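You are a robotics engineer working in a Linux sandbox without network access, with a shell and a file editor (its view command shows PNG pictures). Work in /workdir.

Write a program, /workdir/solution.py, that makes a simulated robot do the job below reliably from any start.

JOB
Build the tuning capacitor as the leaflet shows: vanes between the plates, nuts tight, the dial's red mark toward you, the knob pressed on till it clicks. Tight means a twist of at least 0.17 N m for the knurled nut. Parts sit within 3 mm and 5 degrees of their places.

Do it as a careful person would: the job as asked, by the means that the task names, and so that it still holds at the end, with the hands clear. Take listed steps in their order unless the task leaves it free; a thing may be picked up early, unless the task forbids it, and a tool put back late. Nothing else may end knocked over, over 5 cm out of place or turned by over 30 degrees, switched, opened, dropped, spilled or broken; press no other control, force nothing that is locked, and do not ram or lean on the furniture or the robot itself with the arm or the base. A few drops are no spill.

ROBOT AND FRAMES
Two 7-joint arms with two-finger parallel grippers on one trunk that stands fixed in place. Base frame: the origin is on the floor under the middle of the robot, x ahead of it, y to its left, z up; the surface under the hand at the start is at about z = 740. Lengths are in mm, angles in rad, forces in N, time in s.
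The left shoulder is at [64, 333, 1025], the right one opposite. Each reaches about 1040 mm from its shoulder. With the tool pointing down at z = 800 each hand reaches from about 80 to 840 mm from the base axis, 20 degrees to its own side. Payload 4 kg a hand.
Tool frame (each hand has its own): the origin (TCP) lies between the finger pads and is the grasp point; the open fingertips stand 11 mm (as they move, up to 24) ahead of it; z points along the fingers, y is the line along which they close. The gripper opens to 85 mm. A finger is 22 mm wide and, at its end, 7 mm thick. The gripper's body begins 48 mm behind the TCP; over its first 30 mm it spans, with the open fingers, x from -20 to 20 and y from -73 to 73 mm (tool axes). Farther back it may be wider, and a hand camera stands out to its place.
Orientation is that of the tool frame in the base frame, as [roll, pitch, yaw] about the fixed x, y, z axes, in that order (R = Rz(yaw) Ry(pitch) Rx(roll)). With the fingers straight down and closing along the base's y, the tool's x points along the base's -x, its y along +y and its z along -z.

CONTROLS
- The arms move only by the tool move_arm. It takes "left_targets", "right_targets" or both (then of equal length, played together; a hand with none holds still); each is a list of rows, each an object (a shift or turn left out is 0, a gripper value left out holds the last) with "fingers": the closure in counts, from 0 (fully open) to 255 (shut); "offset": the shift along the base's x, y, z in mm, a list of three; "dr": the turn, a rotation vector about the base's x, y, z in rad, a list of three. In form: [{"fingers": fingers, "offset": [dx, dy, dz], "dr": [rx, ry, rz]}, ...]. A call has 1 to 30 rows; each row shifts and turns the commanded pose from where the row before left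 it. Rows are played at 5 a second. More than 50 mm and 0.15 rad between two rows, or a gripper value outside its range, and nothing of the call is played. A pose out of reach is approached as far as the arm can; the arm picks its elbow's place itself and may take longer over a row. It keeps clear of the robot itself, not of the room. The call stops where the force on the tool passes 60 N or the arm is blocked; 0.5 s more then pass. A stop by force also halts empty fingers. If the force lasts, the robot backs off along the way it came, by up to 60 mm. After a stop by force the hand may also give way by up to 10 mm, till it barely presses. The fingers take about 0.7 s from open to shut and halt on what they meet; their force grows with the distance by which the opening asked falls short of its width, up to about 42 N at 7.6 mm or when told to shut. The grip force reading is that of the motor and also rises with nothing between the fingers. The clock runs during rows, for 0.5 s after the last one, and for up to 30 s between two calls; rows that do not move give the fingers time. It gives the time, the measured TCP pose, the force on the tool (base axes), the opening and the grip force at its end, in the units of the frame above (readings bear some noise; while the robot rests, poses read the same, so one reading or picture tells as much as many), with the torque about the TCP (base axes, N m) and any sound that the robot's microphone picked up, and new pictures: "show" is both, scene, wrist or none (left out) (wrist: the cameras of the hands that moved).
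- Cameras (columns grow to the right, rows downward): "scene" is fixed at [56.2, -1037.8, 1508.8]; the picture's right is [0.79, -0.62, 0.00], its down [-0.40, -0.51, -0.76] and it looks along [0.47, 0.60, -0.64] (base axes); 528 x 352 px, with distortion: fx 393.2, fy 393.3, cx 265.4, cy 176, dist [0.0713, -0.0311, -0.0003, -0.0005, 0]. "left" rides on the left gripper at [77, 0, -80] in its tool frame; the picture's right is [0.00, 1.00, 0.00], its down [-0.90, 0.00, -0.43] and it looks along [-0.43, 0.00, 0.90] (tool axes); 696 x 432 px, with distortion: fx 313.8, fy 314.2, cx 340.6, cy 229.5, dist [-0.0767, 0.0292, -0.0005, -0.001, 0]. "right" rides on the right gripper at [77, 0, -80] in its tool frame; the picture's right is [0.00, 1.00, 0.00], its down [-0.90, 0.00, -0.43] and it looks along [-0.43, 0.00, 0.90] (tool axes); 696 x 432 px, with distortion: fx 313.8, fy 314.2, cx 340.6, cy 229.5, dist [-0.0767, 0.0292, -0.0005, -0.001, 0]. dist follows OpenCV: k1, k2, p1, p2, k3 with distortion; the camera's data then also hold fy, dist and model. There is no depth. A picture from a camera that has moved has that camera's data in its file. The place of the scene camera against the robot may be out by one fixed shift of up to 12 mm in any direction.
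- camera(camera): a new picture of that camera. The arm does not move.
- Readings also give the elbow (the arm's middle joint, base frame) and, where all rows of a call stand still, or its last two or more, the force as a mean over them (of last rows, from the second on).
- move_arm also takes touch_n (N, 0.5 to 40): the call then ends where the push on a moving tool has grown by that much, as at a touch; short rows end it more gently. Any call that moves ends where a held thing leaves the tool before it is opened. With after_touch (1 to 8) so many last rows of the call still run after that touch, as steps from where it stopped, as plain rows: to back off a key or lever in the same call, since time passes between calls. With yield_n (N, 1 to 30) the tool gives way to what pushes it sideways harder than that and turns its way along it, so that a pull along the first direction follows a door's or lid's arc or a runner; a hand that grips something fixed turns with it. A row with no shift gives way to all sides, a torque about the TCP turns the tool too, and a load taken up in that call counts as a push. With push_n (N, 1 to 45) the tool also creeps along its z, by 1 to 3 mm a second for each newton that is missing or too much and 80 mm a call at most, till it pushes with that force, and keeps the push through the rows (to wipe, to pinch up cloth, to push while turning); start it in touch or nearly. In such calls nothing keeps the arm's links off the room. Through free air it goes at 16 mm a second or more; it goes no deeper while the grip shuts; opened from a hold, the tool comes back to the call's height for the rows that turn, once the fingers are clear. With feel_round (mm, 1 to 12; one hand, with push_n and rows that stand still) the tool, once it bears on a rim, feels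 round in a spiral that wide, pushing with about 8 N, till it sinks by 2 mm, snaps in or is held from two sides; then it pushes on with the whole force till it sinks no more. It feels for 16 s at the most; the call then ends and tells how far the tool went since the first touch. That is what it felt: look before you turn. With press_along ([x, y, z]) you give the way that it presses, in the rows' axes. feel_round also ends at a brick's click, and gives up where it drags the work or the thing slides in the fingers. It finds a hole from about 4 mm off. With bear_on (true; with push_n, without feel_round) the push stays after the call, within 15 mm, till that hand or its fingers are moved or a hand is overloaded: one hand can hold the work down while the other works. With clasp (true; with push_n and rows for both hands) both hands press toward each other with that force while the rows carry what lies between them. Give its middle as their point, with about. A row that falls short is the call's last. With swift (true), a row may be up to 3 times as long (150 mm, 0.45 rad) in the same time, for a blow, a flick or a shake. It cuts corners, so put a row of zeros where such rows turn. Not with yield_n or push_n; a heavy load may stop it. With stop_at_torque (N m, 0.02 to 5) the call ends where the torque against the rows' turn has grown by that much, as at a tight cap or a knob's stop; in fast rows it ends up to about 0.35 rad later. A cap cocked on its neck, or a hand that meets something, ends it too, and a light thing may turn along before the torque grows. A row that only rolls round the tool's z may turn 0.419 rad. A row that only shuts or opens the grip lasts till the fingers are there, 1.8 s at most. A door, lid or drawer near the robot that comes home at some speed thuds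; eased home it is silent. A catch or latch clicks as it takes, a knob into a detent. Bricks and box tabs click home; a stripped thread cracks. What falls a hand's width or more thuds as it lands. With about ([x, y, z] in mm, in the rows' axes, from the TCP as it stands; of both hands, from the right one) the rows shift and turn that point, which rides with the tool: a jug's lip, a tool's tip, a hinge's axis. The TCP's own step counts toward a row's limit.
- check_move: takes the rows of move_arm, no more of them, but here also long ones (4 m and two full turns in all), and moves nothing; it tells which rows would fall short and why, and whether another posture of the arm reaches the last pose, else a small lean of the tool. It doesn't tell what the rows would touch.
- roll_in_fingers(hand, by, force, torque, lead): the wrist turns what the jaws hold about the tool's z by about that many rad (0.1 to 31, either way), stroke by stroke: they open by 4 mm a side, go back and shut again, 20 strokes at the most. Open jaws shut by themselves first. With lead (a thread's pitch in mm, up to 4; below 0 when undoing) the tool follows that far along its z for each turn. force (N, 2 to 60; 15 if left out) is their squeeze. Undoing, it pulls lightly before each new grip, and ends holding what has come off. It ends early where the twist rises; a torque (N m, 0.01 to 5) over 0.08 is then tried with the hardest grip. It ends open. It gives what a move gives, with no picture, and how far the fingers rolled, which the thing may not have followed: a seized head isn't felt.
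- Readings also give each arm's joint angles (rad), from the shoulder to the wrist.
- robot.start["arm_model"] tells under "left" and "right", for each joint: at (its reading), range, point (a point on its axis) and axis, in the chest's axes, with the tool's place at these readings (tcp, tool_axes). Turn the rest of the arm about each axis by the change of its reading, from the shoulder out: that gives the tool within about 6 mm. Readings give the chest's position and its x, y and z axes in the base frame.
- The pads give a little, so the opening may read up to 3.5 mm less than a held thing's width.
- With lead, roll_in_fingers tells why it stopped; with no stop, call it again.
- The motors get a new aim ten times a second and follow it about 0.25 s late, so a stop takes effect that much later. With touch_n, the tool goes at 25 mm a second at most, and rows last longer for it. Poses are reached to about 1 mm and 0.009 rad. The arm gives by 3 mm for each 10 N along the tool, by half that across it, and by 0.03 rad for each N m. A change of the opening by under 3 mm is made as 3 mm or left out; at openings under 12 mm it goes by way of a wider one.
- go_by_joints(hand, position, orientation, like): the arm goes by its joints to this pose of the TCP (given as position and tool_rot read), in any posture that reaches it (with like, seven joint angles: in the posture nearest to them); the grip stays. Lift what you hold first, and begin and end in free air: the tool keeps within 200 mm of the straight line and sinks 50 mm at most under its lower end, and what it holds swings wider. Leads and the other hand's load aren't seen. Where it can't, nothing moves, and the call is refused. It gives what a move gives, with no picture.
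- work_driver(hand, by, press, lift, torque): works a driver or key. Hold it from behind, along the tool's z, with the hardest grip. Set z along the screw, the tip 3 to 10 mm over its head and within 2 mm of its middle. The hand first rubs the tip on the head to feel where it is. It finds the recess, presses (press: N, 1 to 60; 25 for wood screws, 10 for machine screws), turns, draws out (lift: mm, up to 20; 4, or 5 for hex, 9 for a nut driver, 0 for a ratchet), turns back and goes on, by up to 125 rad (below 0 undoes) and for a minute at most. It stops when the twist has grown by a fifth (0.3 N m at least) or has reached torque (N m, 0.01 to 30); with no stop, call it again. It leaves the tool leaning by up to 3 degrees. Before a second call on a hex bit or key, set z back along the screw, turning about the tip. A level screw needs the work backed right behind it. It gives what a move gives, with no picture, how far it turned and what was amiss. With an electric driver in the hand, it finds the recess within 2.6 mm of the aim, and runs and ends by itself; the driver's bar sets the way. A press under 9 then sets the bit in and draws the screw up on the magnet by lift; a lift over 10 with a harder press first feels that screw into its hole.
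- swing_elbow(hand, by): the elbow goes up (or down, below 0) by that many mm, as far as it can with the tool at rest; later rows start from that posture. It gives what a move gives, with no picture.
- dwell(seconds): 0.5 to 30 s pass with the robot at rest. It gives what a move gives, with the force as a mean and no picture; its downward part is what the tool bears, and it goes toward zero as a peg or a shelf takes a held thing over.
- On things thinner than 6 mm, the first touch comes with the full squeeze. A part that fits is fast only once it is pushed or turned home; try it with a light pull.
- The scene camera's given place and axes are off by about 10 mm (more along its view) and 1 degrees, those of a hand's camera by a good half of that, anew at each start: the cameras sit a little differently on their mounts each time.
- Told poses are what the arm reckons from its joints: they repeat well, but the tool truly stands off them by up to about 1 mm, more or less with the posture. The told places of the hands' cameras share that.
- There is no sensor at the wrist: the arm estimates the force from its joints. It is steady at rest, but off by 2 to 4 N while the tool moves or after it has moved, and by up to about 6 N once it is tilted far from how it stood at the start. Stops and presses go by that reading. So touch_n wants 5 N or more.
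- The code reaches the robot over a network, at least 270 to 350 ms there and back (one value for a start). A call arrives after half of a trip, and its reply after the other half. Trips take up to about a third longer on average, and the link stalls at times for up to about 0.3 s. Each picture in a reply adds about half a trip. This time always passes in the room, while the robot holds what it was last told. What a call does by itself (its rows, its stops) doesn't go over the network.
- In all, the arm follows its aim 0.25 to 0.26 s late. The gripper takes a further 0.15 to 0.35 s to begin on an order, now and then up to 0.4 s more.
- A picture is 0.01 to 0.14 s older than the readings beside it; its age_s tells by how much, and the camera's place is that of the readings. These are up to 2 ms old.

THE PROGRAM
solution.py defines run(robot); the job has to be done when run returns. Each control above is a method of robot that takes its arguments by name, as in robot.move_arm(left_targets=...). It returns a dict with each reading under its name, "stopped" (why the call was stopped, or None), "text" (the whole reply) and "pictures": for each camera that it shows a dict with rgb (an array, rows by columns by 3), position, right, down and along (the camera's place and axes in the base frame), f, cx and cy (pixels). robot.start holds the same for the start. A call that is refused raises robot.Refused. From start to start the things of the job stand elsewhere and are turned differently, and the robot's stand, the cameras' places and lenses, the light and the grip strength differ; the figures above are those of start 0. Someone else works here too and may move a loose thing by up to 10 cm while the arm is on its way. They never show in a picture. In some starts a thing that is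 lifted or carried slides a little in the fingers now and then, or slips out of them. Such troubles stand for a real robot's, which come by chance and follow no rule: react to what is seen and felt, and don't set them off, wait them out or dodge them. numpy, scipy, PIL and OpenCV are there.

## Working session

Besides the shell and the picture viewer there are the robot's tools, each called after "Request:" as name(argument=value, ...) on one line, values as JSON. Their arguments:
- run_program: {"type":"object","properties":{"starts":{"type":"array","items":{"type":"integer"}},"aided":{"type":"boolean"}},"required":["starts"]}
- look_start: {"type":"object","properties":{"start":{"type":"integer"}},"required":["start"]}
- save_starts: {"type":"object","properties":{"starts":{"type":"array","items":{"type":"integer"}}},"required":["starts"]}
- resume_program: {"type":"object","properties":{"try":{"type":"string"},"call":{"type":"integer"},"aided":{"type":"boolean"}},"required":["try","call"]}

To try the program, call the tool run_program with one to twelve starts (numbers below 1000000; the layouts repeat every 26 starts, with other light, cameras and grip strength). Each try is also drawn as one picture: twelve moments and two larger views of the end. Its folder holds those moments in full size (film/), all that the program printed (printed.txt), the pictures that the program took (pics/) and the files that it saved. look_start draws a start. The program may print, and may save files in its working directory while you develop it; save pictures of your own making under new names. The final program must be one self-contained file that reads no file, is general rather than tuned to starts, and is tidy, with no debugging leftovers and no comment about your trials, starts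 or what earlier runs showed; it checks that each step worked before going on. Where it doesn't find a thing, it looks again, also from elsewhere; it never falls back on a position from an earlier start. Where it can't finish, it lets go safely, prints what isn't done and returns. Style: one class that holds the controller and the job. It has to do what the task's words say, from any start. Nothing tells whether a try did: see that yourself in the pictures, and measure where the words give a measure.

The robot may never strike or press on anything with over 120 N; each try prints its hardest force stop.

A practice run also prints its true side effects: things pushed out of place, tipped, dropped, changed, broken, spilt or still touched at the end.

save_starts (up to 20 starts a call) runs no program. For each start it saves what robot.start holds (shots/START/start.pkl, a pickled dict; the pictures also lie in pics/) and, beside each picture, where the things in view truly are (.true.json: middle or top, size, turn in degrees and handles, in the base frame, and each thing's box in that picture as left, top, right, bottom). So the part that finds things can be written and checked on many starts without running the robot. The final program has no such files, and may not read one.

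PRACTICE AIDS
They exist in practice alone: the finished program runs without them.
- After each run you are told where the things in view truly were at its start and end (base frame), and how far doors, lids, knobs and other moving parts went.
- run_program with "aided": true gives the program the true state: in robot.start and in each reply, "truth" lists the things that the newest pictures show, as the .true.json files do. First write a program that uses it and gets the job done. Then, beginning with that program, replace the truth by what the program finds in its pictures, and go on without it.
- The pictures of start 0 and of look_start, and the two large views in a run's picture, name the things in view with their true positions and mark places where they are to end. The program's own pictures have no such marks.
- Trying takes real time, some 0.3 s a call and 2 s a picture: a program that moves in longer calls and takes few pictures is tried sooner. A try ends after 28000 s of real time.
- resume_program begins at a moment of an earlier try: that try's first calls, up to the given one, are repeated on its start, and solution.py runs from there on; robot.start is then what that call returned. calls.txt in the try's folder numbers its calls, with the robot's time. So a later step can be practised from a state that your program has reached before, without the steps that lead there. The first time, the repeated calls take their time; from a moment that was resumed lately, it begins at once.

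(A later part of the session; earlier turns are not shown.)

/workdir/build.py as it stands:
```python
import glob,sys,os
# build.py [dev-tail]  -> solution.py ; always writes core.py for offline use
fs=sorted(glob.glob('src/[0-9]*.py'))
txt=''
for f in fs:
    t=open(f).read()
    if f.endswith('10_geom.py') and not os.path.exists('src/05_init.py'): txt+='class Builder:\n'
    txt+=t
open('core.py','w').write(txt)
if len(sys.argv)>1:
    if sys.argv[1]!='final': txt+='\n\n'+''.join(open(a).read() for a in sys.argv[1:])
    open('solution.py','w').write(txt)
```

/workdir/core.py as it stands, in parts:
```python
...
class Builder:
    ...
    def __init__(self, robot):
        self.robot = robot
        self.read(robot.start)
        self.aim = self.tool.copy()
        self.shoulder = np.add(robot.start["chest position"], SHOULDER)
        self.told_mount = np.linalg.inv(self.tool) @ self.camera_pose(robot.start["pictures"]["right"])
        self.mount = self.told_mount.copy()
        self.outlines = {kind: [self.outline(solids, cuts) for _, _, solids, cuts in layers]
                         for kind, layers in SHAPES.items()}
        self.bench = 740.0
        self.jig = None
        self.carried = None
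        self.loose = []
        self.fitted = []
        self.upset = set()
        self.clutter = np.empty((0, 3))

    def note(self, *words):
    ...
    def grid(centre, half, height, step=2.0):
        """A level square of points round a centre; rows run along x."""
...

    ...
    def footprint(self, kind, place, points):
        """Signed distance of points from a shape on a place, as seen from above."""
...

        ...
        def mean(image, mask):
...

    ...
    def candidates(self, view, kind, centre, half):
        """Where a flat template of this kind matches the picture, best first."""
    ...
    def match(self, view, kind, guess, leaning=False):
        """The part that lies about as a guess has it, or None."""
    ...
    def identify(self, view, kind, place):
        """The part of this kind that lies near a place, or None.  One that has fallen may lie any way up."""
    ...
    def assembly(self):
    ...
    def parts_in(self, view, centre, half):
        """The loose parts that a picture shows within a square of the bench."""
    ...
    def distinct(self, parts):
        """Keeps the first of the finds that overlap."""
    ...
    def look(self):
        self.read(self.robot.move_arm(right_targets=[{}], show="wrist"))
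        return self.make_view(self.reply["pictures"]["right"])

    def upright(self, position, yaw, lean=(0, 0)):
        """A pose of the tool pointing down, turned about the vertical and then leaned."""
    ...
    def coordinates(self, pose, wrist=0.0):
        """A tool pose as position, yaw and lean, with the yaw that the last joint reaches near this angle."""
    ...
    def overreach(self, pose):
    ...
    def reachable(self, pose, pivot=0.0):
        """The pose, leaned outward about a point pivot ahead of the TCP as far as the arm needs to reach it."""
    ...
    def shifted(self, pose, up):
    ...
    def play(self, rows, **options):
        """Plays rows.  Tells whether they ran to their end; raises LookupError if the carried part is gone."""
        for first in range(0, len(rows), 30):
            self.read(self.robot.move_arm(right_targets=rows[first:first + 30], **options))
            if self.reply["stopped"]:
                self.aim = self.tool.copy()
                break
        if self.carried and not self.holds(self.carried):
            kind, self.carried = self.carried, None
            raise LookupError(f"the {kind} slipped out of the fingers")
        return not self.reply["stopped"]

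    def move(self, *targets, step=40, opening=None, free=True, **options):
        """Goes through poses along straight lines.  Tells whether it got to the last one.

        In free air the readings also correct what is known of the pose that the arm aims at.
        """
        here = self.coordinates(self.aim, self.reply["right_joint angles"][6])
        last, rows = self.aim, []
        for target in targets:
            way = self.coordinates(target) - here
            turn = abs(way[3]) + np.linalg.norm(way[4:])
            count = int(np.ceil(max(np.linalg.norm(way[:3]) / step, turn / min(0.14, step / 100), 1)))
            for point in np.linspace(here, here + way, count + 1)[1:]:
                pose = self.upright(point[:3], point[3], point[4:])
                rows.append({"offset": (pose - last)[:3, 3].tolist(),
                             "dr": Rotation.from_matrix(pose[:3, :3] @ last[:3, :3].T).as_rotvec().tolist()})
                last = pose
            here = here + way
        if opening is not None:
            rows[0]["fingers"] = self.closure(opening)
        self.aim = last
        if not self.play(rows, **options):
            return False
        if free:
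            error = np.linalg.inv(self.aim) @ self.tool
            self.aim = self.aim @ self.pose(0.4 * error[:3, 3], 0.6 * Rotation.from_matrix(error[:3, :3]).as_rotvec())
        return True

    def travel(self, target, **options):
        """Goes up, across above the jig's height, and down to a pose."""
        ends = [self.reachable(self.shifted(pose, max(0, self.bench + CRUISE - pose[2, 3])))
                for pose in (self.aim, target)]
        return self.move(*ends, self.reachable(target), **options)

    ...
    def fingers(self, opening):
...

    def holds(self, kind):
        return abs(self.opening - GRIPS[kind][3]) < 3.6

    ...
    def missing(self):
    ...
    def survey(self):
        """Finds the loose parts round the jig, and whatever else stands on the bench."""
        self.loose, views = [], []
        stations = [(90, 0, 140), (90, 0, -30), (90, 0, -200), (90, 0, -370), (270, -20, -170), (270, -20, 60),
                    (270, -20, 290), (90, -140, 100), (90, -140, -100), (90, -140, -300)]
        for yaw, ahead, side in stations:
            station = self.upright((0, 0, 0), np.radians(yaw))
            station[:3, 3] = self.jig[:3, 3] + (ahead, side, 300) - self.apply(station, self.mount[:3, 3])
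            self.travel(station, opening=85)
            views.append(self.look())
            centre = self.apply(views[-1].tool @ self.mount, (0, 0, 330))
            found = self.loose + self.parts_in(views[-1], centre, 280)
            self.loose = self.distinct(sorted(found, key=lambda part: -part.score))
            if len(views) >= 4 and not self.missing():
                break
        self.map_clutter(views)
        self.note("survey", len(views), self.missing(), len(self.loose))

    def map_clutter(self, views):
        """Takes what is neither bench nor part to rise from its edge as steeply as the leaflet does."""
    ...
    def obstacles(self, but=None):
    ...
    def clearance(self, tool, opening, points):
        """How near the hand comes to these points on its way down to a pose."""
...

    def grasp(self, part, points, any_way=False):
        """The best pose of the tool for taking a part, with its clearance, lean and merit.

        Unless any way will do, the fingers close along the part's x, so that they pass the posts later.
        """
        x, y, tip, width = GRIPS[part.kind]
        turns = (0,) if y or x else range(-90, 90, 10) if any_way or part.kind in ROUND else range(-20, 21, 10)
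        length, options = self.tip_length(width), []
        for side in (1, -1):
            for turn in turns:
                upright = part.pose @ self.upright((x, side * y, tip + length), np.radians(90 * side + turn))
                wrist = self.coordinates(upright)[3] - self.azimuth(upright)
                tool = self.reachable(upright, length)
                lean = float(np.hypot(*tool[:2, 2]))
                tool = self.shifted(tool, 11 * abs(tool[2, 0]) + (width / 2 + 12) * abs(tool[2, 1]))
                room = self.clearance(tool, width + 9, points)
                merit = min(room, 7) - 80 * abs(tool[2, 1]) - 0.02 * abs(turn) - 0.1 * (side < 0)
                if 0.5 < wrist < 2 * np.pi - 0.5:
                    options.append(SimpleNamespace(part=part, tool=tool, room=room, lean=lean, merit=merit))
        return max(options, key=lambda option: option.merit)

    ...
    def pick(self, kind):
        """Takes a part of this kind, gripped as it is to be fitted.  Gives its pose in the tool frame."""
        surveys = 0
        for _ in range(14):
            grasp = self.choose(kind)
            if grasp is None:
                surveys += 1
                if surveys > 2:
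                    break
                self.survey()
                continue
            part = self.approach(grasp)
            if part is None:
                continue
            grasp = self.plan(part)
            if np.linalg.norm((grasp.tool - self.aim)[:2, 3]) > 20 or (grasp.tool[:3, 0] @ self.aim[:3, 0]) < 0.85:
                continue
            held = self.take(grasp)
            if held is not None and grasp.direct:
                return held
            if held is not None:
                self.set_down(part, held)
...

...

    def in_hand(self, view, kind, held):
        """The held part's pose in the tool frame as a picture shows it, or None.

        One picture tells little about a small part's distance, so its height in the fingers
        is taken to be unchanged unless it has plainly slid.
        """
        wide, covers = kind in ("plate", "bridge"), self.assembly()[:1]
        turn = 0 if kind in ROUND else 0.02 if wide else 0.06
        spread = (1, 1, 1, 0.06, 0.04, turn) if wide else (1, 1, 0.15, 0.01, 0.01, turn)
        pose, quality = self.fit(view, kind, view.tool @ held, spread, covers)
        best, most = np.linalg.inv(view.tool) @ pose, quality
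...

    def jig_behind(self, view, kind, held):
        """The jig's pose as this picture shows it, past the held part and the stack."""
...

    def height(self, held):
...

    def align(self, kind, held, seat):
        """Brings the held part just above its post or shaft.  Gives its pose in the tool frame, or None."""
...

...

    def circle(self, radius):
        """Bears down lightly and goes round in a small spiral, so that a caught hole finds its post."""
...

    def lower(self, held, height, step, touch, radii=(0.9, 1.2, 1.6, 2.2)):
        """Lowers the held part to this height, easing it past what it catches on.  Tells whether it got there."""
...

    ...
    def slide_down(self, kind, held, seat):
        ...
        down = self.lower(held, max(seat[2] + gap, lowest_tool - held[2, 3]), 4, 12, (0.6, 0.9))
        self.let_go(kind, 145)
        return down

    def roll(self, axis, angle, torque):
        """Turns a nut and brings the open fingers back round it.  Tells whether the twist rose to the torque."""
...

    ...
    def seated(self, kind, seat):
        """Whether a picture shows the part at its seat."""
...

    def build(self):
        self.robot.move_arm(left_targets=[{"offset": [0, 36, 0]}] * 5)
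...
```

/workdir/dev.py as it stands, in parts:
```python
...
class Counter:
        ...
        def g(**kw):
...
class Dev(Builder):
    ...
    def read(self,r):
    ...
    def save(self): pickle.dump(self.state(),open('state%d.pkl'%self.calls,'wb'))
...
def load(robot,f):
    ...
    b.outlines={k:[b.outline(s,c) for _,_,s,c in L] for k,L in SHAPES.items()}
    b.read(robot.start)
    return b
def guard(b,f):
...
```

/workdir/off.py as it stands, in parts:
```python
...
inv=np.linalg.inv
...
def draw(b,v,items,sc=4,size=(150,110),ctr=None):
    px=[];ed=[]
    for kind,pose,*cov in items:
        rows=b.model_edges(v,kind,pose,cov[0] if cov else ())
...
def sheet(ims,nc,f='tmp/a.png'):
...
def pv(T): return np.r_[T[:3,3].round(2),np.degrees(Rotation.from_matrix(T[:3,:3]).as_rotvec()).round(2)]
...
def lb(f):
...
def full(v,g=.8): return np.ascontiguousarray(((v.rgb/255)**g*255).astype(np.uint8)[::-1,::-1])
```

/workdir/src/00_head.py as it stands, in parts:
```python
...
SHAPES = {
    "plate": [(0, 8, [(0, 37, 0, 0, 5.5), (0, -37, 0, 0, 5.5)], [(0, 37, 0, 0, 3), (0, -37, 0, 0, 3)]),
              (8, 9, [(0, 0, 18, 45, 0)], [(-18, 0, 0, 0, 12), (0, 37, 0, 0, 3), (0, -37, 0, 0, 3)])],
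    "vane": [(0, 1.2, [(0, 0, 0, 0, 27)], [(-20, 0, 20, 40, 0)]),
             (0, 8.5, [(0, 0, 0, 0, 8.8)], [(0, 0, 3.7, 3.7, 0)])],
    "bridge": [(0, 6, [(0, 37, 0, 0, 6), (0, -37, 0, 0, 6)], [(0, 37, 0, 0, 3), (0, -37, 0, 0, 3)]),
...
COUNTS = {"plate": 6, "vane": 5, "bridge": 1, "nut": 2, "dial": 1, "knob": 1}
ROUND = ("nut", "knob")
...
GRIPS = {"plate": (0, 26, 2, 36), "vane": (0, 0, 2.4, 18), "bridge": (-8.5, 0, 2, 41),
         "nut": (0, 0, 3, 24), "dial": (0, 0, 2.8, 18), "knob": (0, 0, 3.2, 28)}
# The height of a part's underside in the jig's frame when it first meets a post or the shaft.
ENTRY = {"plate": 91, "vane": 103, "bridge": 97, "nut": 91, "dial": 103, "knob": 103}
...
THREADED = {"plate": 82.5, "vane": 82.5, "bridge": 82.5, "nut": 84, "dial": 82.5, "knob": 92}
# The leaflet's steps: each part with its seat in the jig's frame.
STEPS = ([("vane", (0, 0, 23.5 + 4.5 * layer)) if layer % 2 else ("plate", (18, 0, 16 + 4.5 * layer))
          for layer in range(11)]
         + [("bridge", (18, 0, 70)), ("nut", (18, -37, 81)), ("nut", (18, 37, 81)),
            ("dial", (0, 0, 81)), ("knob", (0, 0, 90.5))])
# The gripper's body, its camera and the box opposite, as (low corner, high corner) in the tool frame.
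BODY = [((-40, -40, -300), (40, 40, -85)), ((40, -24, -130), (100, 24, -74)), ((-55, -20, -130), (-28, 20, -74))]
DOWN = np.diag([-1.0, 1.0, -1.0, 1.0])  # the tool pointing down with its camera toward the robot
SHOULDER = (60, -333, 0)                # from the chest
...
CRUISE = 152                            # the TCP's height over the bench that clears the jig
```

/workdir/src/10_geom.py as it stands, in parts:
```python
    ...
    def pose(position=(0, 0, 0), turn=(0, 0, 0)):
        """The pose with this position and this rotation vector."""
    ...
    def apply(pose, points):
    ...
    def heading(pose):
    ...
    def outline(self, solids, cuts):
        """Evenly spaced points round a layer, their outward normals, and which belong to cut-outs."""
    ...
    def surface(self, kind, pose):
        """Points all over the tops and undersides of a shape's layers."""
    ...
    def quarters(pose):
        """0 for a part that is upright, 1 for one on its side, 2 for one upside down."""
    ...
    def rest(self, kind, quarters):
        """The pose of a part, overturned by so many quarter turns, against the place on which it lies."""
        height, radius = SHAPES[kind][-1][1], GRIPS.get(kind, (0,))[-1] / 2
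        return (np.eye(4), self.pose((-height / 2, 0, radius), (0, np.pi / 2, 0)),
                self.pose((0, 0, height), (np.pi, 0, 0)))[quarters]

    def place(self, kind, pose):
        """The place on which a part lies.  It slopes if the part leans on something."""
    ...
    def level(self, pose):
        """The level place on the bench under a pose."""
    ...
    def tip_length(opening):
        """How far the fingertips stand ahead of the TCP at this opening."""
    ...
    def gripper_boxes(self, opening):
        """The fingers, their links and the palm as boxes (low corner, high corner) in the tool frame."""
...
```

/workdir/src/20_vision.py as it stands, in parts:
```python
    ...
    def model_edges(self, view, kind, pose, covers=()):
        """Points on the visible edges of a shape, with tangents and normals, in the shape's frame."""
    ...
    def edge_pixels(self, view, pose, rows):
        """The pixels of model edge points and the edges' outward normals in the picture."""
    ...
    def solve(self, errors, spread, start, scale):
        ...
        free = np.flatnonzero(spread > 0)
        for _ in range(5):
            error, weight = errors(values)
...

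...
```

```bash
cd /workdir && cat > t14.py <<'E'
# close views of upright parts: margin of upright over other hypotheses
from off import *
import re,collections
from multiprocessing import Pool
cv2.setNumThreads(1)
def one(a):
    f,k,p=a; b,v=lb(f); pl=b.pose(p[:3],np.radians(p[3:])); pl=b.level(pl)
    sc=lambda m: m.score if m else 0
    s0=sc(b.match(v,k,pl)); s2=sc(b.match(v,k,pl@b.rest(k,2)))
    s1=max(sc(b.match(v,k,pl@b.pose(turn=(0,0,y))@b.rest(k,1))) for y in np.radians(range(0,360,24))) if k in ROUND else 0
    return k,f,s0,s1,s2
if __name__=='__main__':
    J=[]
    for d in sorted(glob.glob('runs/020*')+glob.glob('runs/018*')+glob.glob('runs/019*')):
        for l in open(d+'/log.txt'):
            m=re.match(r'\[(\d+) t\d+\] approach (\w+) \[.*?\] \[(.*?)\]',l)
            if m: J.append((d+'/v%03d.pkl'%int(m[1]),m[2],np.array(m[3].split(),float)))
    R=collections.defaultdict(list)
    for k,f,*s in Pool(2).imap(one,J):
        R[k].append(s)
        if s[0]-max(s[1:])<0.12: print(f,k,np.round(s,2))
    for k,s in R.items(): s=np.array(s); print(k,len(s),'s0',np.percentile(s[:,0],[0,50]).round(2),'s1max',s[:,1].max().round(2),'s2max',s[:,2].max().round(2),'min margin',(s[:,0]-s[:,1:].max(1)).min().round(2))
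E
time python3 t14.py; ls runs/020_start13/v1* runs/018_start3/v2[5-9]* | tr '\n' ' '; grep -v "^ " runs/020_start13/log.txt | tail -12 | cut -c1-160
```

```text
bridge 16 s0 [1.81 1.93] s1max 0.0 s2max 0.0 min margin 1.81
plate 80 s0 [1.61 1.91] s1max 0.0 s2max 0.0 min margin 1.61
vane 69 s0 [1.74 1.9 ] s1max 0.0 s2max 1.56 min margin 0.36
nut 27 s0 [1.66 1.81] s1max 1.5 s2max 1.4 min margin 0.31
dial 9 s0 [1.94 1.97] s1max 0.0 s2max 0.0 min margin 1.94
knob 11 s0 [1.62 1.71] s1max 0.0 s2max 0.0 min margin 1.62
runs/018_start3/v252.pkl runs/018_start3/v254.pkl runs/018_start3/v261.pkl runs/018_start3/v263.pkl runs/018_start3/v265.pkl runs/018_start3/v267.pkl runs/018_start3/v269.pkl runs/018_start3/v271.pkl runs/018_start3/v273.pkl runs/018_start3/v275.pkl runs/018_start3/v277.pkl runs/018_start3/v279.pkl runs/018_start3/v281.pkl runs/018_start3/v283.pkl runs/018_start3/v285.pkl runs/018_start3/v287.pkl runs/018_start3/v289.pkl runs/018_start3/v291.pkl runs/020_start13/v102.pkl runs/020_start13/v104.pkl runs/020_start13/v112.pkl [97 t191] in hand vane 0.83 [-0.02 -0.37 0.01 0.35 0.06 -0.04]
[99 t195] lowered [0.42 -0.40 37.98 -0.16 0.02 0.01]
[102 t200] seated vane 0.84 [0.04 -0.21 0.07 -0.38 0.30 0.15]
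[102 t200] == step 4 plate
[104 t204] approach plate [481.35 -332.02 739.80 0.00 0.00 -11.51] [481.27 -331.78 739.33 0.00 0.00 -11.56] 1.95 13.15 0.00 12
[108 t212] take plate [26.24 0.50 24.91 127.34 -127.02 -0.03] 35.90 [0.05 -0.24 0.50 0.09 -0.11 0.26]
[112 t217]    > stopped in row 1: the held thing left the tool; the commanded pose is now the measured one () F (-0.30 0.80 1.60) w 6.50 at [593.00 -442.30 123.
[112 t217] in hand plate 0.26 [1.32 0.51 -0.52 -0.80 0.22 0.58]
[112 t217]   slid plate 0.35 [0.87 -5.04 -5.27 -1.34 0.50 0.05]
[112 t217] FAILED Traceback (most recent call last):
RuntimeError: the plate would not go on

real	0m17.861s
user	0m34.186s
sys	0m0.758s
```

```bash
cd /workdir && cat > t15.py <<'E'
from off import *
import sys
ims=[]
for a in sys.argv[1:]:
    f,k=a.split(':'); b,v=lb('runs/'+f+'.pkl'); b.upset={k}
    c=b.apply(v.tool@b.mount,(0,0,250))
    F=b.distinct(sorted(filter(None,[b.identify(v,k,p) for p in b.candidates(v,k,c,200)]),key=lambda p:-p.score))
    print(f,[(b.quarters(p.pose),round(p.score,2),pv(b.place(k,p.pose)).round(0).tolist()) for p in F])
    im=full(v)
    for p in F:
        rows=b.model_edges(v,k,p.pose); px=b.edge_pixels(v,p.pose,rows)[0]
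        for q in px: cv2.circle(im,(int((695-q[0])*8),int((431-q[1])*8)),7,(0,255,0) if b.quarters(p.pose)==0 else (255,0,0),-1,cv2.LINE_AA,3)
    ims.append(im)
sheet(ims,2)
E
python3 t15.py 020_start13/v112:plate 018_start3/v261:bridge 018_start3/v271:bridge 019_start2/v161:nut
```

```text
020_start13/v112 [(2, 1.35, [635.0, -474.0, 745.0, -30.0, 0.0, -176.0])]
018_start3/v261 [(2, 1.64, [393.0, -383.0, 740.0, 0.0, 0.0, -14.0])]
018_start3/v271 [(2, 1.64, [393.0, -383.0, 740.0, 0.0, 0.0, -14.0])]
019_start2/v161 [(2, 1.73, [369.0, -673.0, 739.0, 0.0, 0.0, 0.0])]
```

View /workdir/tmp/a.png

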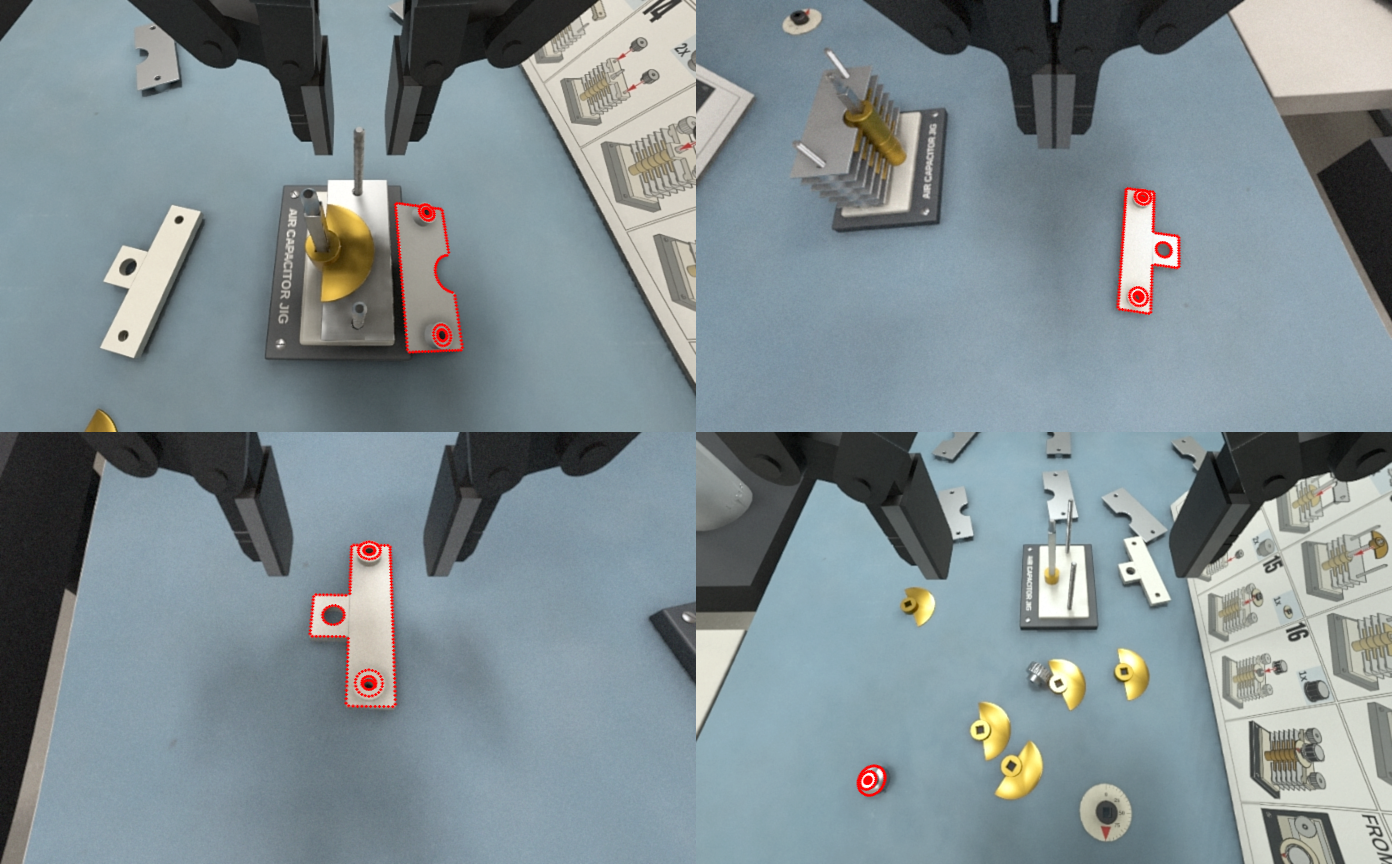

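```bash
cd /workdir && cat > ed.py <<'E'
def sub(f,a,b,n=1):
    t=open(f).read(); assert a in t,(f,a); open(f,'w').write(t.replace(a,b,n))
def between(f,a,b,new):
    t=open(f).read(); i=t.index(a); j=t.index(b,i) if b else len(t); open(f,'w').write(t[:i]+new+t[j:])
H,I,G,V,D,M,S,P,F,J=['src/'+x+'.py' for x in '00_head 05_init 10_geom 20_vision 30_detect 40_move 50_survey 60_pick 70_fit 80_job'.split()]
E
python3 - <<'E'
from ed import *
between(H,"# The height of a part's underside in the jig's frame when","# The leaflet's steps",'''# The same for a part that has fallen over.
UPSET_GRIPS = {"plate": (0, 37, 2.7, 11), "vane": (0, 0, 2.5, 54), "bridge": (0, 37, 6.5, 11),
               "nut": (0, 0, 2.2, 24), "dial": (0, 0, 2.5, 44), "knob": (0, 0, 2.5, 28)}
# To tip such a part over, the hand takes it leaning one way and lets it go leaning the other.
# How far past the grip the fingertips' low corner then stands, and the two leans.
TIPPING = {"plate": (3, 0.77, 1.08), "vane": (3.5, 0.77, 1.2), "bridge": (1, 0.77, 1.2),
           "nut": (4.5, 0.72, 0.78), "dial": (3.5, 0.77, 1.2), "knob": (7, 0.72, 0.78)}
# The height of a part's underside in the jig's frame when it first meets a post or the shaft.
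ENTRY = {"plate": 91, "vane": 103, "bridge": 97, "nut": 91, "dial": 103, "knob": 103}
# The same height to which it is then lowered, and that under which it is safely on.
THREADED = {"plate": (82.5, 85), "vane": (82.5, 85), "bridge": (82.5, 85),
            "nut": (84, 88), "dial": (82.5, 85), "knob": (92, 95)}
''')
sub(H,"# The gripper's body, its camera and the box opposite, as","# The gripper's body, its camera, the box opposite and the wrist, as")
sub(H,"((40, -24, -130), (100, 24, -74)), ((-55, -20, -130), (-28, 20, -74))]","((40, -24, -130), (100, 24, -74)),\n        ((-55, -20, -130), (-28, 20, -74)), ((-75, -75, -420), (75, 75, -220))]")
sub(G,'''        height, radius = SHAPES[kind][-1][1], GRIPS.get(kind, (0,))[-1] / 2
        return (np.eye(4), self.pose((-height / 2, 0, radius), (0, np.pi / 2, 0)),
                self.pose((0, 0, height), (np.pi, 0, 0)))[quarters]
''','''        if quarters == 1:
            return self.pose((-np.mean(SHAPES[kind][1][:2]), 0, GRIPS[kind][3] / 2), (0, np.pi / 2, 0))
        return self.pose((0, 0, SHAPES[kind][-1][1]), (np.pi, 0, 0)) if quarters else np.eye(4)
''')
open(G,'a').write('''    def lowest(self, tool, opening):
        """The height of the hand's lowest corner."""
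        corners = np.vstack([self.gripper_boxes(opening), BODY]) * tool[2, :3]
        return tool[2, 3] + corners.min(1).sum(1).min()

''')
sub(I,"        self.upset = set()\n","        self.upset = set()\n        self.surveyed = False\n")
sub(M,'''        self.read(self.robot.move_arm(right_targets=[{}], show="wrist"))
''','''        self.play([{}], show="wrist")
''')
between(M,"        if self.carried and not self.holds","        return not self.reply",'''        if self.carried and ("left the tool" in (self.reply["stopped"] or "") or not self.holds(self.carried)):
            self.upset.add(self.carried.part.kind)
            self.carried, self.surveyed = None, False
            raise LookupError("the part slipped out of the fingers")
''')
between(M,"        if free:\n","    def travel",'''        if free:
            error = np.linalg.inv(self.aim) @ self.tool
            shift, turn = error[:3, 3], Rotation.from_matrix(error[:3, :3]).as_rotvec()
            scatter = np.linalg.norm(shift) < 1.3 and np.linalg.norm(turn) < 0.03
            self.aim = self.aim @ self.pose(0.4 * shift, 0.6 * turn) if scatter else self.tool.copy()
        return True

''')
between(M,"\n    def holds",None,'''    def holds(self, grasp):
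        return abs(self.opening - grasp.width) < 3.6

    def rise(self, height, step=15):
        """Goes straight up to this height of the TCP over the bench."""
        self.move(self.reachable(self.shifted(self.aim, max(0, self.bench + height - self.aim[2, 3]))), step=step)

    def let_go(self, width):
        self.carried = None
        self.fingers(width + 7)

''')
sub(S,'''        self.map_clutter(views)
''','''        self.upset.update(self.missing())
        self.map_clutter(views)
        self.surveyed = True
''')
sub(S,'self.note("survey", len(views), self.missing(), len(self.loose))','self.note("survey", len(views), self.missing(), len(self.loose), [(p.kind, self.quarters(p.pose), p.score, self.place(p.kind, p.pose)) for p in self.loose if p.pose[2, 2] < 0.999 or p.pose[2, 3] > self.bench + 2])')
between(P,"    def grasp(self",None,'''    def symmetric(self, part):
        """Whether a part looks the same however it is turned on the bench."""
        return (part.kind, self.quarters(part.pose)) in (("nut", 0), ("nut", 2), ("knob", 0), ("knob", 2), ("dial", 2))

    def grasp(self, part, points, any_way=False):
        """The best pose of the tool for taking a part, with its clearance, lean and merit.

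        Unless any way will do, the fingers close along an upright part's x, so that they pass the posts later.
        """
        quarters, options = self.quarters(part.pose), []
        x, y, tip, width = (UPSET_GRIPS if quarters else GRIPS)[part.kind]
        if self.symmetric(part):
            ways = [(spin, 1, 0 if quarters else 90) for spin in range(0, 360, 10)]
        elif quarters:
            ways = [(0, side, yaw) for side in (1, -1) for yaw in (0, 180)]
        else:
            turns = (0,) if x or y else range(-90, 90, 10) if any_way else range(-20, 21, 10)
            ways = [(0, side, 90 * side + turn) for side in (1, -1) for turn in turns]
        for spin, side, yaw in ways:
            place = self.place(part.kind, part.pose) @ self.pose(turn=(0, 0, np.radians(spin)))
            square = place @ self.upright((x, side * y, tip + self.tip_length(width)), np.radians(yaw))
            wrist = self.coordinates(square)[3] - self.azimuth(square)
            tool = self.reachable(square, self.tip_length(width))
            tool = self.shifted(tool, max(0, tip - self.lowest(np.linalg.inv(place) @ tool, width + 9),
                                          self.bench + 1.2 - self.lowest(tool, width + 9)))
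            room = self.clearance(tool, width + 9, points)
            merit = (min(room, 7) - 80 * abs(tool[:3, 1] @ place[:3, 2]) - 0.02 * abs(yaw % 180 - 90)
                     - 0.1 * (side < 0) - 0.1 * abs(np.cos(wrist)))
            if 0.5 < wrist < 2 * np.pi - 0.5:
                options.append(SimpleNamespace(part=part, pose=place @ self.rest(part.kind, quarters), tool=tool,
                                               width=width, room=room, lean=np.hypot(*tool[:2, 2]), merit=merit))
        return max(options, key=lambda option: option.merit)

    def plan(self, part):
        """The grasp for fitting a part, or else one that will do for bringing it to a better place."""
        points = self.obstacles(part)
        grasp, other = self.grasp(part, points), self.grasp(part, points, any_way=True)
        fit = grasp.lean < 0.015 and not self.quarters(part.pose)
        grasp.direct, other.direct = True, False
        return grasp if fit and (grasp.room > 1.5 or other.room < grasp.room + 1) else other

    def choose(self, kind):
        """The grasp of the part to take next: upright, with room round it, and near the jig before the stack grows."""
        return max((self.plan(part) for part in self.loose if part.kind == kind), default=None,
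                   key=lambda grasp: min(grasp.room, 4) - 5 * self.quarters(grasp.pose)
                   - np.linalg.norm((grasp.pose - self.jig)[:2, 3]) / 100)

    def approach(self, grasp):
        """Goes above a part and looks again.  Gives the part as it lies now, or None if it is gone."""
        part = grasp.part
        if not self.travel(self.shifted(grasp.tool, 45), opening=grasp.width + 9):
            return None
        view = self.look()
        fresh = self.identify(view, part.kind, self.level(self.place(part.kind, part.pose)))
        others = [other for other in self.loose if other is not part]
        self.loose = self.distinct([fresh] * bool(fresh) + self.parts_in(view, part.pose[:2, 3], 120) + others)
        self.note("approach", part.kind, part.pose, fresh and fresh.pose, fresh and fresh.score, grasp.room, grasp.lean, len(self.loose))
        return fresh

    def take(self, grasp):
        """Grips a part, notes its pose in the tool frame and lifts it a little.  Tells whether it has it."""
        part, grasp.held = grasp.part, None
        self.move(self.reachable(grasp.tool @ self.pose((0, 0, -26))))
        if self.move(grasp.tool @ self.pose((0, 0, -8)), step=5, touch_n=8):
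            if self.move(grasp.tool, step=3, touch_n=8):
                grasp.held = np.linalg.inv(self.tool) @ grasp.pose
                self.fingers(0)
        self.note("take", part.kind, grasp.held, self.opening, np.linalg.inv(grasp.tool) @ self.tool)
        if grasp.held is not None and self.holds(grasp):
            self.carried = grasp
            self.loose = [other for other in self.loose if other is not part]
        else:
            self.fingers(grasp.width + 9)
        self.move(self.reachable(self.shifted(self.aim, 25)), step=10)
        return self.carried is not None

    def free_place(self, part):
        """A place within easy reach with bare bench round it, as near to the part as may be."""
        places = self.grid(self.jig[:2, 3], 400, self.bench, 20.0).reshape(-1, 3)
        places = places[abs(np.linalg.norm((places - self.shoulder)[:, :2], axis=1) - 510) < 150]
        room = cKDTree(self.obstacles(part)[:, :2]).query(places[:, :2])[0]
        room = np.minimum(room, np.linalg.norm(places - self.jig[:3, 3], axis=1) - 80)
        best = places[np.argmax(np.minimum(room, 70) - np.linalg.norm(places - part.pose[:3, 3], axis=1) / 20)]
        return self.pose(best, (0, 0, self.heading(part.pose)))

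    def set_down(self):
        """Puts the carried part on a free place of the bench, an overturned one where it can be tipped."""
        grasp, part = self.carried, self.carried.part
        quarters, part.pose = self.quarters(grasp.pose), self.tool @ grasp.held
        place = self.tipping_place(part, quarters) if quarters else self.free_place(part)
        part.pose = place @ self.rest(part.kind, quarters)
        tool = part.pose @ np.linalg.inv(grasp.held)
        if self.travel(self.shifted(tool, 60)):
            self.move(self.shifted(tool, 0.3), step=3, touch_n=12)
        self.note("set down", part.kind, place, np.linalg.inv(tool) @ self.tool)
        self.let_go(grasp.width)
        self.rise(70)
        self.loose.append(part)

    def make_room(self):
        """Moves aside any part that the finished stack would keep the fingers from."""
        stack = np.vstack([self.surface(kind, self.jig @ self.pose(seat)) for kind, seat in STEPS[:11]])
        for _ in range(4):
            hemmed = [part for part in self.loose if self.grasp(part, stack).room < 3
                      and (part.kind not in ("plate", "vane") or part.pose[2, 2] < 0.99)]
            if not hemmed:
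                return
            part = self.approach(self.plan(hemmed[0]))
            if part and self.take(self.plan(part)):
                self.set_down()

    def pick(self, kind):
        """Takes a part of this kind, upright and gripped as it is to be fitted."""
        surveys = 0
        for _ in range(24):
            grasp = self.choose(kind)
            if grasp is None:
                surveys += 1
                if surveys > 3:
                    break
                self.survey()
                continue
            part = self.approach(grasp)
            if part is None or (self.quarters(part.pose) and self.tip_over(part)):
                continue
            grasp = self.plan(part)
            if np.linalg.norm((grasp.tool - self.aim)[:2, 3]) > 20 or (grasp.tool[:3, 0] @ self.aim[:3, 0]) < 0.85:
                continue
            if self.take(grasp):
                if grasp.direct:
                    return grasp
                self.set_down()
        raise RuntimeError(f"no {kind} could be found and picked up")

    # ------------------------------------------------------------------ righting parts that have fallen over

    def columns(self, but):
        """The obstacles, thinned out and filled in down to the bench."""
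        tops = np.unique(np.round(self.obstacles(but) / (5, 5, 2)), axis=0) * (5, 5, 2)
        tops = tops[np.linalg.norm((tops - self.shoulder)[:, :2], axis=1) < 800]
        points = np.vstack([tops - (0, 0, depth) for depth in range(0, 300, 14)])
        return points[(points[:, 2] > self.bench) & (points[:, 2] < self.bench + 260)]

    def tipping(self, part, place, points):
        """The grasp that tips an overturned part on this place toward upright, and the pose for letting it go."""
        kind, (_, y, tip, width), (lead, forth, back) = part.kind, UPSET_GRIPS[part.kind], TIPPING[part.kind]
        pose = place @ self.rest(kind, self.quarters(part.pose))
        frame = place @ self.pose(turn=(0, 0, np.pi * (kind in ("plate", "vane"))))
        turn = frame @ self.pose(turn=(0, -forth - back, 0)) @ np.linalg.inv(frame)
        landing = place @ self.pose(np.linalg.inv(place)[:3, :3] @ frame[:3, 0] * (0 if kind in ROUND else -22))
        near = points[np.linalg.norm(points[:, :2] - place[:2, 3], axis=1) < 110]
        bare = min(self.footprint(kind, where, near).min(initial=50) for where in (place, landing)) - 5
        options = []
        for side in {y, -y}:
            tool = (frame @ self.pose((lead, side, tip), (0, forth, 0)) @ self.upright((0, 0, 0), np.pi)
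                    @ self.pose((-11, 0, -self.tip_length(width))))
            low = min(self.surface(kind, turn @ pose)[:, 2].min(), self.lowest(turn @ tool, width) - 1.5)
            leave = self.shifted(turn @ tool, self.bench - low)
            away = self.pose(-40 * frame[:3, 0]) @ leave
            out = (tool[:3, 3] - self.shoulder)[:2]
            easy = 350 < np.linalg.norm(out) < 590 and abs(out @ frame[:2, 0]) < 0.45 * np.linalg.norm(out)
            room = -np.inf
            if easy and bare > 0:
                room = min(bare, *(self.clearance(hand, width + 9, points) for hand in (tool, leave, away)))
            options.append(SimpleNamespace(part=part, pose=pose, tool=tool, width=width, room=room,
                                           leave=leave, away=away, landing=landing))
        return max(options, key=lambda option: option.room)

    def crosswise(self, position):
        """Places at a position whose x lies about across the arm's reach."""
        azimuth = self.azimuth(self.pose(position))
        return [self.pose(position, (0, 0, azimuth + np.radians(yaw))) for yaw in (90, 270, 105, 255, 75, 285)]

    def tipping_place(self, part, quarters):
        """The nearest place with room for tipping a part, or else the roomiest."""
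        points, best = self.columns(part), (-np.inf, self.free_place(part))
        spots = self.grid(self.jig[:2, 3], 420, self.bench, 30.0).reshape(-1, 3)
        spots = spots[(abs(np.linalg.norm((spots - self.shoulder)[:, :2], axis=1) - 470) < 90)
                      & (cKDTree(points[:, :2]).query(spots[:, :2])[0] > 45)]
        for spot in sorted(spots, key=lambda spot: np.linalg.norm(spot - part.pose[:3, 3])):
            for place in self.crosswise(spot):
                best = max(best, (self.tipping(part, place, points).room, place), key=lambda option: option[0])
            if best[0] > 12:
                break
        self.note("tipping place", *best)
        return best[1]

    def tip_over(self, part):
        """Tips an overturned part toward upright where it lies.  Tells whether there was room to try."""
        place, points = self.place(part.kind, part.pose), self.columns(part)
        places = self.crosswise(self.level(place)[:3, 3]) if self.symmetric(part) else [self.level(place)]
        grasp = max((self.tipping(part, where, points) for where in places), key=lambda option: min(option.room, 12))
        self.note("tip over", part.kind, self.quarters(part.pose), place, grasp.room)
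        if grasp.room < 3 or place[2, 2] < 0.995 or place[2, 3] > self.bench + 3:
            return False
        self.travel(self.shifted(grasp.tool, 50))
        if self.take(grasp):
            self.move(self.shifted(grasp.tool, 70), self.shifted(grasp.leave, 70), self.shifted(grasp.leave, 20))
            self.move(grasp.leave, step=2, touch_n=8)
            self.note("tipped", np.linalg.inv(grasp.leave) @ self.tool, self.reply["right_joint angles"], self.reply["right_elbow"])
            self.let_go(grasp.width + 2)
            if part.kind not in ROUND:
                self.move(self.pose((grasp.away - grasp.leave)[:3, 3]) @ self.aim, step=4)
            part.pose = grasp.landing @ self.rest(part.kind, self.quarters(part.pose) - 1 if part.kind in ROUND else 0)
            self.loose.append(part)
        self.rise(CRUISE)
        return True

''')
between(F,"    def in_hand","    def jig_behind",'''    def in_hand(self, view, kind, held):
        """The held part's pose in the tool frame as a picture shows it, or None if it has slid in the fingers."""
        turn = 0 if kind in ROUND else 0.06
        spread = (1, 1, 1, 0.06, 0.04, 0.02) if kind in ("plate", "bridge") else (1, 1, 0.15, 0.01, 0.01, turn)
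        pose, quality = self.fit(view, kind, view.tool @ held, spread, self.assembly()[:1])
        seen = np.linalg.inv(view.tool) @ pose
        self.note("in hand", kind, quality, np.linalg.inv(held) @ seen)
        return seen if quality > 0.47 and np.linalg.norm((seen - held)[:2, 3]) < 1.8 else None

''')
between(F,"    def align","    def circle","")
between(F,"    def lower","    def roll",'''    def lower(self, held, goal, enough, step, touch, radii):
        """Lowers the held part toward a height, easing it past what it catches on.  Tells whether it got low enough."""
        for radius in (*radii, None):
            self.move(self.shifted(self.aim, self.bench + goal - (self.aim @ held)[2, 3]),
                      step=step, touch_n=touch, free=False)
            self.note("lowered", np.linalg.inv(self.jig) @ self.tool @ held)
            if self.height(held) < enough or radius is None:
                break
            self.circle(radius)
            self.aim[2, 3] = self.tool[2, 3]
        return self.height(held) < enough

    def thread(self, kind, held, seat, wary):
        """Sets the held part on its post or shaft.  Gives its pose in the tool frame, or None.

        It is looked at beside the jig, above it and once it is on; if wary, a part that has slid is given up.
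        """
        def over(jig, gap):
            return jig @ self.pose((*seat[:2], ENTRY[kind] + gap)) @ np.linalg.inv(held)

        def check():
            view = self.look()
            seen = self.in_hand(view, kind, held)
            return view, held if seen is None and not wary else seen

        way = (self.tool - over(self.jig, 0))[:3, 3] * (1, 1, 0)
        self.travel(self.pose(110 * way / np.linalg.norm(way)) @ over(self.jig, 15))
        held = check()[1]
        if held is None:
            return None
        self.travel(over(self.jig, 15))
        for _ in range(2):
            self.move(over(self.jig, 8), step=20)
            view, held = check()
            if held is None:
                return None
            jig = self.jig_behind(view, kind, held)
            self.move(over(jig, 5), step=5)
            self.move(over(jig, 1.5), step=3)
            self.note("aligned", np.linalg.inv(over(jig, 1.5)) @ self.tool)
            if self.lower(held, *THREADED[kind], 1.5, 6, (0.9, 1.4, 2)) and check()[1] is not None:
                self.move(self.pose((*(self.tool - self.aim)[:2, 3], 0)) @ self.aim, free=False)
                return held
            self.move(self.shifted(self.aim, ENTRY[kind] + 6 - self.height(held)), step=5)
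        return None

    def slide_down(self, kind, held, seat):
        """Lowers a threaded part as near to its seat as the stack lets the fingers and the jig the palm go."""
        gap, lowest_tool = (5, 48) if kind == "plate" else (1, 59)
        goal = max(seat[2] + gap, lowest_tool - held[2, 3])
        self.lower(held, goal, goal + 2, 4, 12, (0.6, 0.9))
        self.let_go(GRIPS[kind][3])
        self.rise(145)
        return True

''')
sub(F,'''        self.let_go(kind, 145)
        return tight''','''        self.rise(145)
        return tight''')
sub(F,'''        self.let_go(kind, 145)
        self.fingers(0)''','''        self.let_go(GRIPS[kind][3])
        self.rise(145)
        self.fingers(0)''')
between(J,"        for _ in range(5):","    def build",'''        refusals = 0
        for _ in range(9):
            try:
                if not self.surveyed:
                    self.survey()
                    self.make_room()
                held = self.thread(kind, self.pick(kind).held, seat, wary=refusals < 3)
                if held is None:
                    self.note("PUT BACK", kind)
                    refusals += 1
                    self.upset.add(kind)
                    self.rise(CRUISE + 50)
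                    self.set_down()
                    continue
                done = finish(kind, held, seat)
            except LookupError as trouble:
                self.note("LOST", trouble)
                continue
            if done and self.seated(kind, seat):
                self.fitted.append(SimpleNamespace(kind=kind, pose=self.jig @ self.pose(seat)))
                return
            raise RuntimeError(f"the {kind} is not home")
        raise RuntimeError(f"the {kind} could not be fitted")

''')
sub(J,"        self.survey()\n        self.make_room()\n        for kind","        for kind")
sub('dev.py',"    b.read(robot.start)\n","    b.__dict__.setdefault('upset',set()); b.__dict__.setdefault('surveyed',True)\n    b.read(robot.start)\n")
E
cat > t16.py <<'E'
from off import *
import time
class B(Builder):
    def note(s,*w): print(*[pv(x) if isinstance(x,np.ndarray) and x.shape==(4,4) else x for x in w])
b=B.__new__(B); b.__dict__.update(pickle.load(open('runs/020_start9/state26.pkl','rb'))); b.outlines={k:[b.outline(s,c) for _,_,s,c in L] for k,L in SHAPES.items()}
print(b.clutter.shape)
for k in COUNTS:
    p=[q for q in b.loose if q.kind==k][0]; old=p.pose
    t0=time.time(); g=b.plan(p); print(k,g.direct,round(g.room,1),pv(inv(g.tool)@g.pose),round(time.time()-t0,2))
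    for q in ((1,2) if k in ROUND else (2,)):
        p.pose=b.level(old)@b.rest(k,q); t0=time.time()
        pl=b.tipping_place(p,q); g=b.tipping(p,pl,b.columns(p))
        after=g.leave@inv(g.tool)@g.pose
        print('   ',q,'%.1fs'%(time.time()-t0),'low take',round(b.lowest(g.tool,g.width)-b.bench,1),'low leave',round(b.lowest(g.leave,g.width)-b.bench,1),'part low',round(b.surface(k,after)[:,2].min()-b.bench,1),'up',after[:3,2].round(2),b.overreach(g.tool).round(),b.overreach(g.leave).round())
    p.pose=old
E
python3 build.py && python3 t16.py
```

```text
(34673, 3)
plate True 33.8 [  26.      0.     25.06  127.28 -127.28   -0.  ] 0.02
tipping place 4.980915034210625 [ 515.17 -349.94  739.68   -0.     -0.    -92.14]
    2 16.4s low take 2.7 low leave 1.5 part low 1.2 up [0.04 0.96 0.28] -251.0 -199.0
vane True 41.5 [   0.      0.     26.6   127.28 -127.28   -0.  ] 0.12
tipping place 9.947151256410507 [ 395.17 -619.94  739.68    0.      0.     64.41]
    2 14.0s low take 2.5 low leave 3.1 part low -0.0 up [-0.4  -0.83  0.39] -182.0 -235.0
bridge True 15.5 [   0.     -8.5    24.39  127.28 -127.28   -0.  ] 0.03
tipping place -3.882616604675718 [ 365.17 -619.94  739.68   -0.     -0.   -118.26]
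    2 16.5s low take 6.5 low leave 1.5 part low 0.4 up [-0.44 -0.81  0.39] -174.0 -216.0
nut True 50.0 [  -0.      0.     26.85  127.28 -127.28   -0.  ] 0.14
tipping place 12.74370297923032 [ 395.17 -649.94  739.68   -0.     -0.   -118.42]
    1 3.3s low take 2.2 low leave 1.5 part low 2.0 up [-0.03 -0.06  1.  ] -170.0 -264.0
tipping place 12.74370297923032 [ 395.17 -649.94  739.68   -0.     -0.   -118.42]
    2 2.8s low take 2.2 low leave 1.5 part low 0.6 up [-0.47 -0.88 -0.07] -170.0 -264.0
dial True 21.8 [  -0.      0.     27.    127.28 -127.28   -0.  ] 0.16
tipping place 5.160618258549562 [ 395.17 -619.94  739.68   -0.     -0.   -115.59]
    2 11.7s low take 2.5 low leave 1.5 part low 2.5 up [-0.4  -0.83  0.39] -181.0 -234.0
knob False 17.7 [  -0.06   -0.     26.81 -126.66  126.66   -1.17] 0.21
tipping place 13.407691573143438 [ 485.17 -439.94  739.68   -0.     -0.   -104.13]
    1 4.8s low take 2.5 low leave 1.6 part low -0.0 up [-0.02 -0.07  1.  ] -238.0 -225.0
tipping place 14.723888624226795 [ 485.17 -469.94  739.68    0.      0.     87.13]
    2 2.5s low take 2.5 low leave 6.0 part low 0.0 up [ 0.05  1.   -0.07] -284.0 -165.0
```

```bash
cd /workdir && python3 - <<'E'
from ed import *
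sub(P,"self.tipping_place(part, quarters)","self.tipping_place(part)")
sub(P,"def tipping_place(self, part, quarters)","def tipping_place(self, part)")
E
ls runs/019*/state*; tail -n 2 runs/019_start6/calls.txt | cut -c1-200
cat > tail_t.py <<'E'
def right_all(b,kinds):
    b.upset=set(kinds); b.survey()
    for kind in kinds:
        n=0
        while n<14:
            n+=1
            bad=[p for p in b.loose if p.kind==kind and p.pose[2,2]<.99]
            if not bad: break
            try:
                part=b.approach(b.plan(bad[0]))
                if part is None or part.pose[2,2]>.99: continue
                if b.quarters(part.pose) and b.tip_over(part):
                    q=b.approach(b.plan(part)); b.note('AFTER',kind,q and b.quarters(q.pose)); continue
                g=b.plan(part)
                if np.linalg.norm((g.tool-b.aim)[:2,3])>20 or (g.tool[:3,0]@b.aim[:3,0])<.85: continue
                if b.take(g): b.set_down()
            except LookupError:
                b.note('LOST'); b.survey()
    b.save()
def run(robot):
    b=load(robot,STATE)
    guard(b,lambda:right_all(b,KINDS))
E
echo "STATE='019_start6/state169.pkl'; KINDS=['knob','nut','plate']" > tmp/cfg.py; python3 build.py dev.py tmp/cfg.py tail_t.py
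```

```text
runs/019_start0/state169.pkl
runs/019_start2/state175.pkl
runs/019_start5/state178.pkl
runs/019_start6/state175.pkl
175 353.4 s move_arm
176 356.8 s camera
```

```bash
cd /workdir && echo "STATE='019_start6/state175.pkl'; KINDS=['knob','nut','plate']" > tmp/cfg.py; python3 build.py dev.py tmp/cfg.py tail_t.py
```

```text
(no output)
```

Request:
resume_program(try="019_start6", call=175)

```text
start 6: the program ran to its end; ended at 740 s after 98 calls; force stops 0; side effects: none; picture: runs/022_start6/film.png
truly, at the start (base frame, mm): stator plate middle [451.0, -333.0, 745.0], turned -58.0 degrees; rotor vane middle [434.0, -467.0, 745.0], turned -88.0 degrees; stator plate middle [484.0, -191.0, 745.0], turned -120.0 degrees; rotor vane middle [521.0, -703.0, 745.0], turned -108.0 degrees; stator plate middle [568.0, -344.0, 745.0], turned -78.0 degrees; rotor vane middle [497.0, -568.0, 745.0], turned -84.0 degrees; stator plate middle [584.0, -190.0, 745.0], turned -66.0 degrees; rotor vane middle [588.0, -681.0, 745.0], turned 1.0 degrees; stator plate middle [655.0, -327.0, 745.0], turned -89.0 degrees; rotor vane middle [639.0, -582.0, 745.0], turned -71.0 degrees; stator plate middle [689.0, -189.0, 745.0], turned -63.0 degrees; ceramic bridge middle [678.0, -432.0, 746.0], turned -14.0 degrees; tuning dial middle [666.0, -698.0, 745.0], turned 12.0 degrees; knurled nut middle [434.0, -740.0, 748.0], turned 117.0 degrees; knurled nut middle [539.0, -787.0, 748.0], turned 100.0 degrees; tuning knob middle [646.0, -766.0, 749.0], turned 80.0 degrees
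truly, at the end (base frame, mm): stator plate middle [451.0, -333.0, 745.0], turned -58.0 degrees; rotor vane middle [440.0, -474.0, 745.0], turned -75.0 degrees; stator plate middle [492.0, -174.0, 745.0], turned -146.0 degrees; rotor vane middle [502.0, -698.0, 745.0], turned -108.0 degrees; stator plate middle [568.0, -344.0, 745.0], turned -78.0 degrees; rotor vane middle [476.0, -566.0, 745.0], turned -82.0 degrees; stator plate middle [584.0, -190.0, 745.0], turned -66.0 degrees; rotor vane middle [588.0, -681.0, 745.0], turned 1.0 degrees; stator plate middle [389.0, -568.0, 757.0], turned 162.0 degrees; rotor vane middle [621.0, -575.0, 745.0], turned -70.0 degrees; stator plate middle [688.0, -178.0, 745.0], turned -71.0 degrees; ceramic bridge middle [714.0, -446.0, 746.0], turned -20.0 degrees; tuning dial middle [719.0, -709.0, 745.0], turned 8.0 degrees; knurled nut middle [399.0, -551.0, 752.0], turned -34.0 degrees; knurled nut middle [527.0, -781.0, 748.0], turned 93.0 degrees; tuning knob middle [384.0, -619.0, 749.0], turned -79.0 degrees
DONE 273
```

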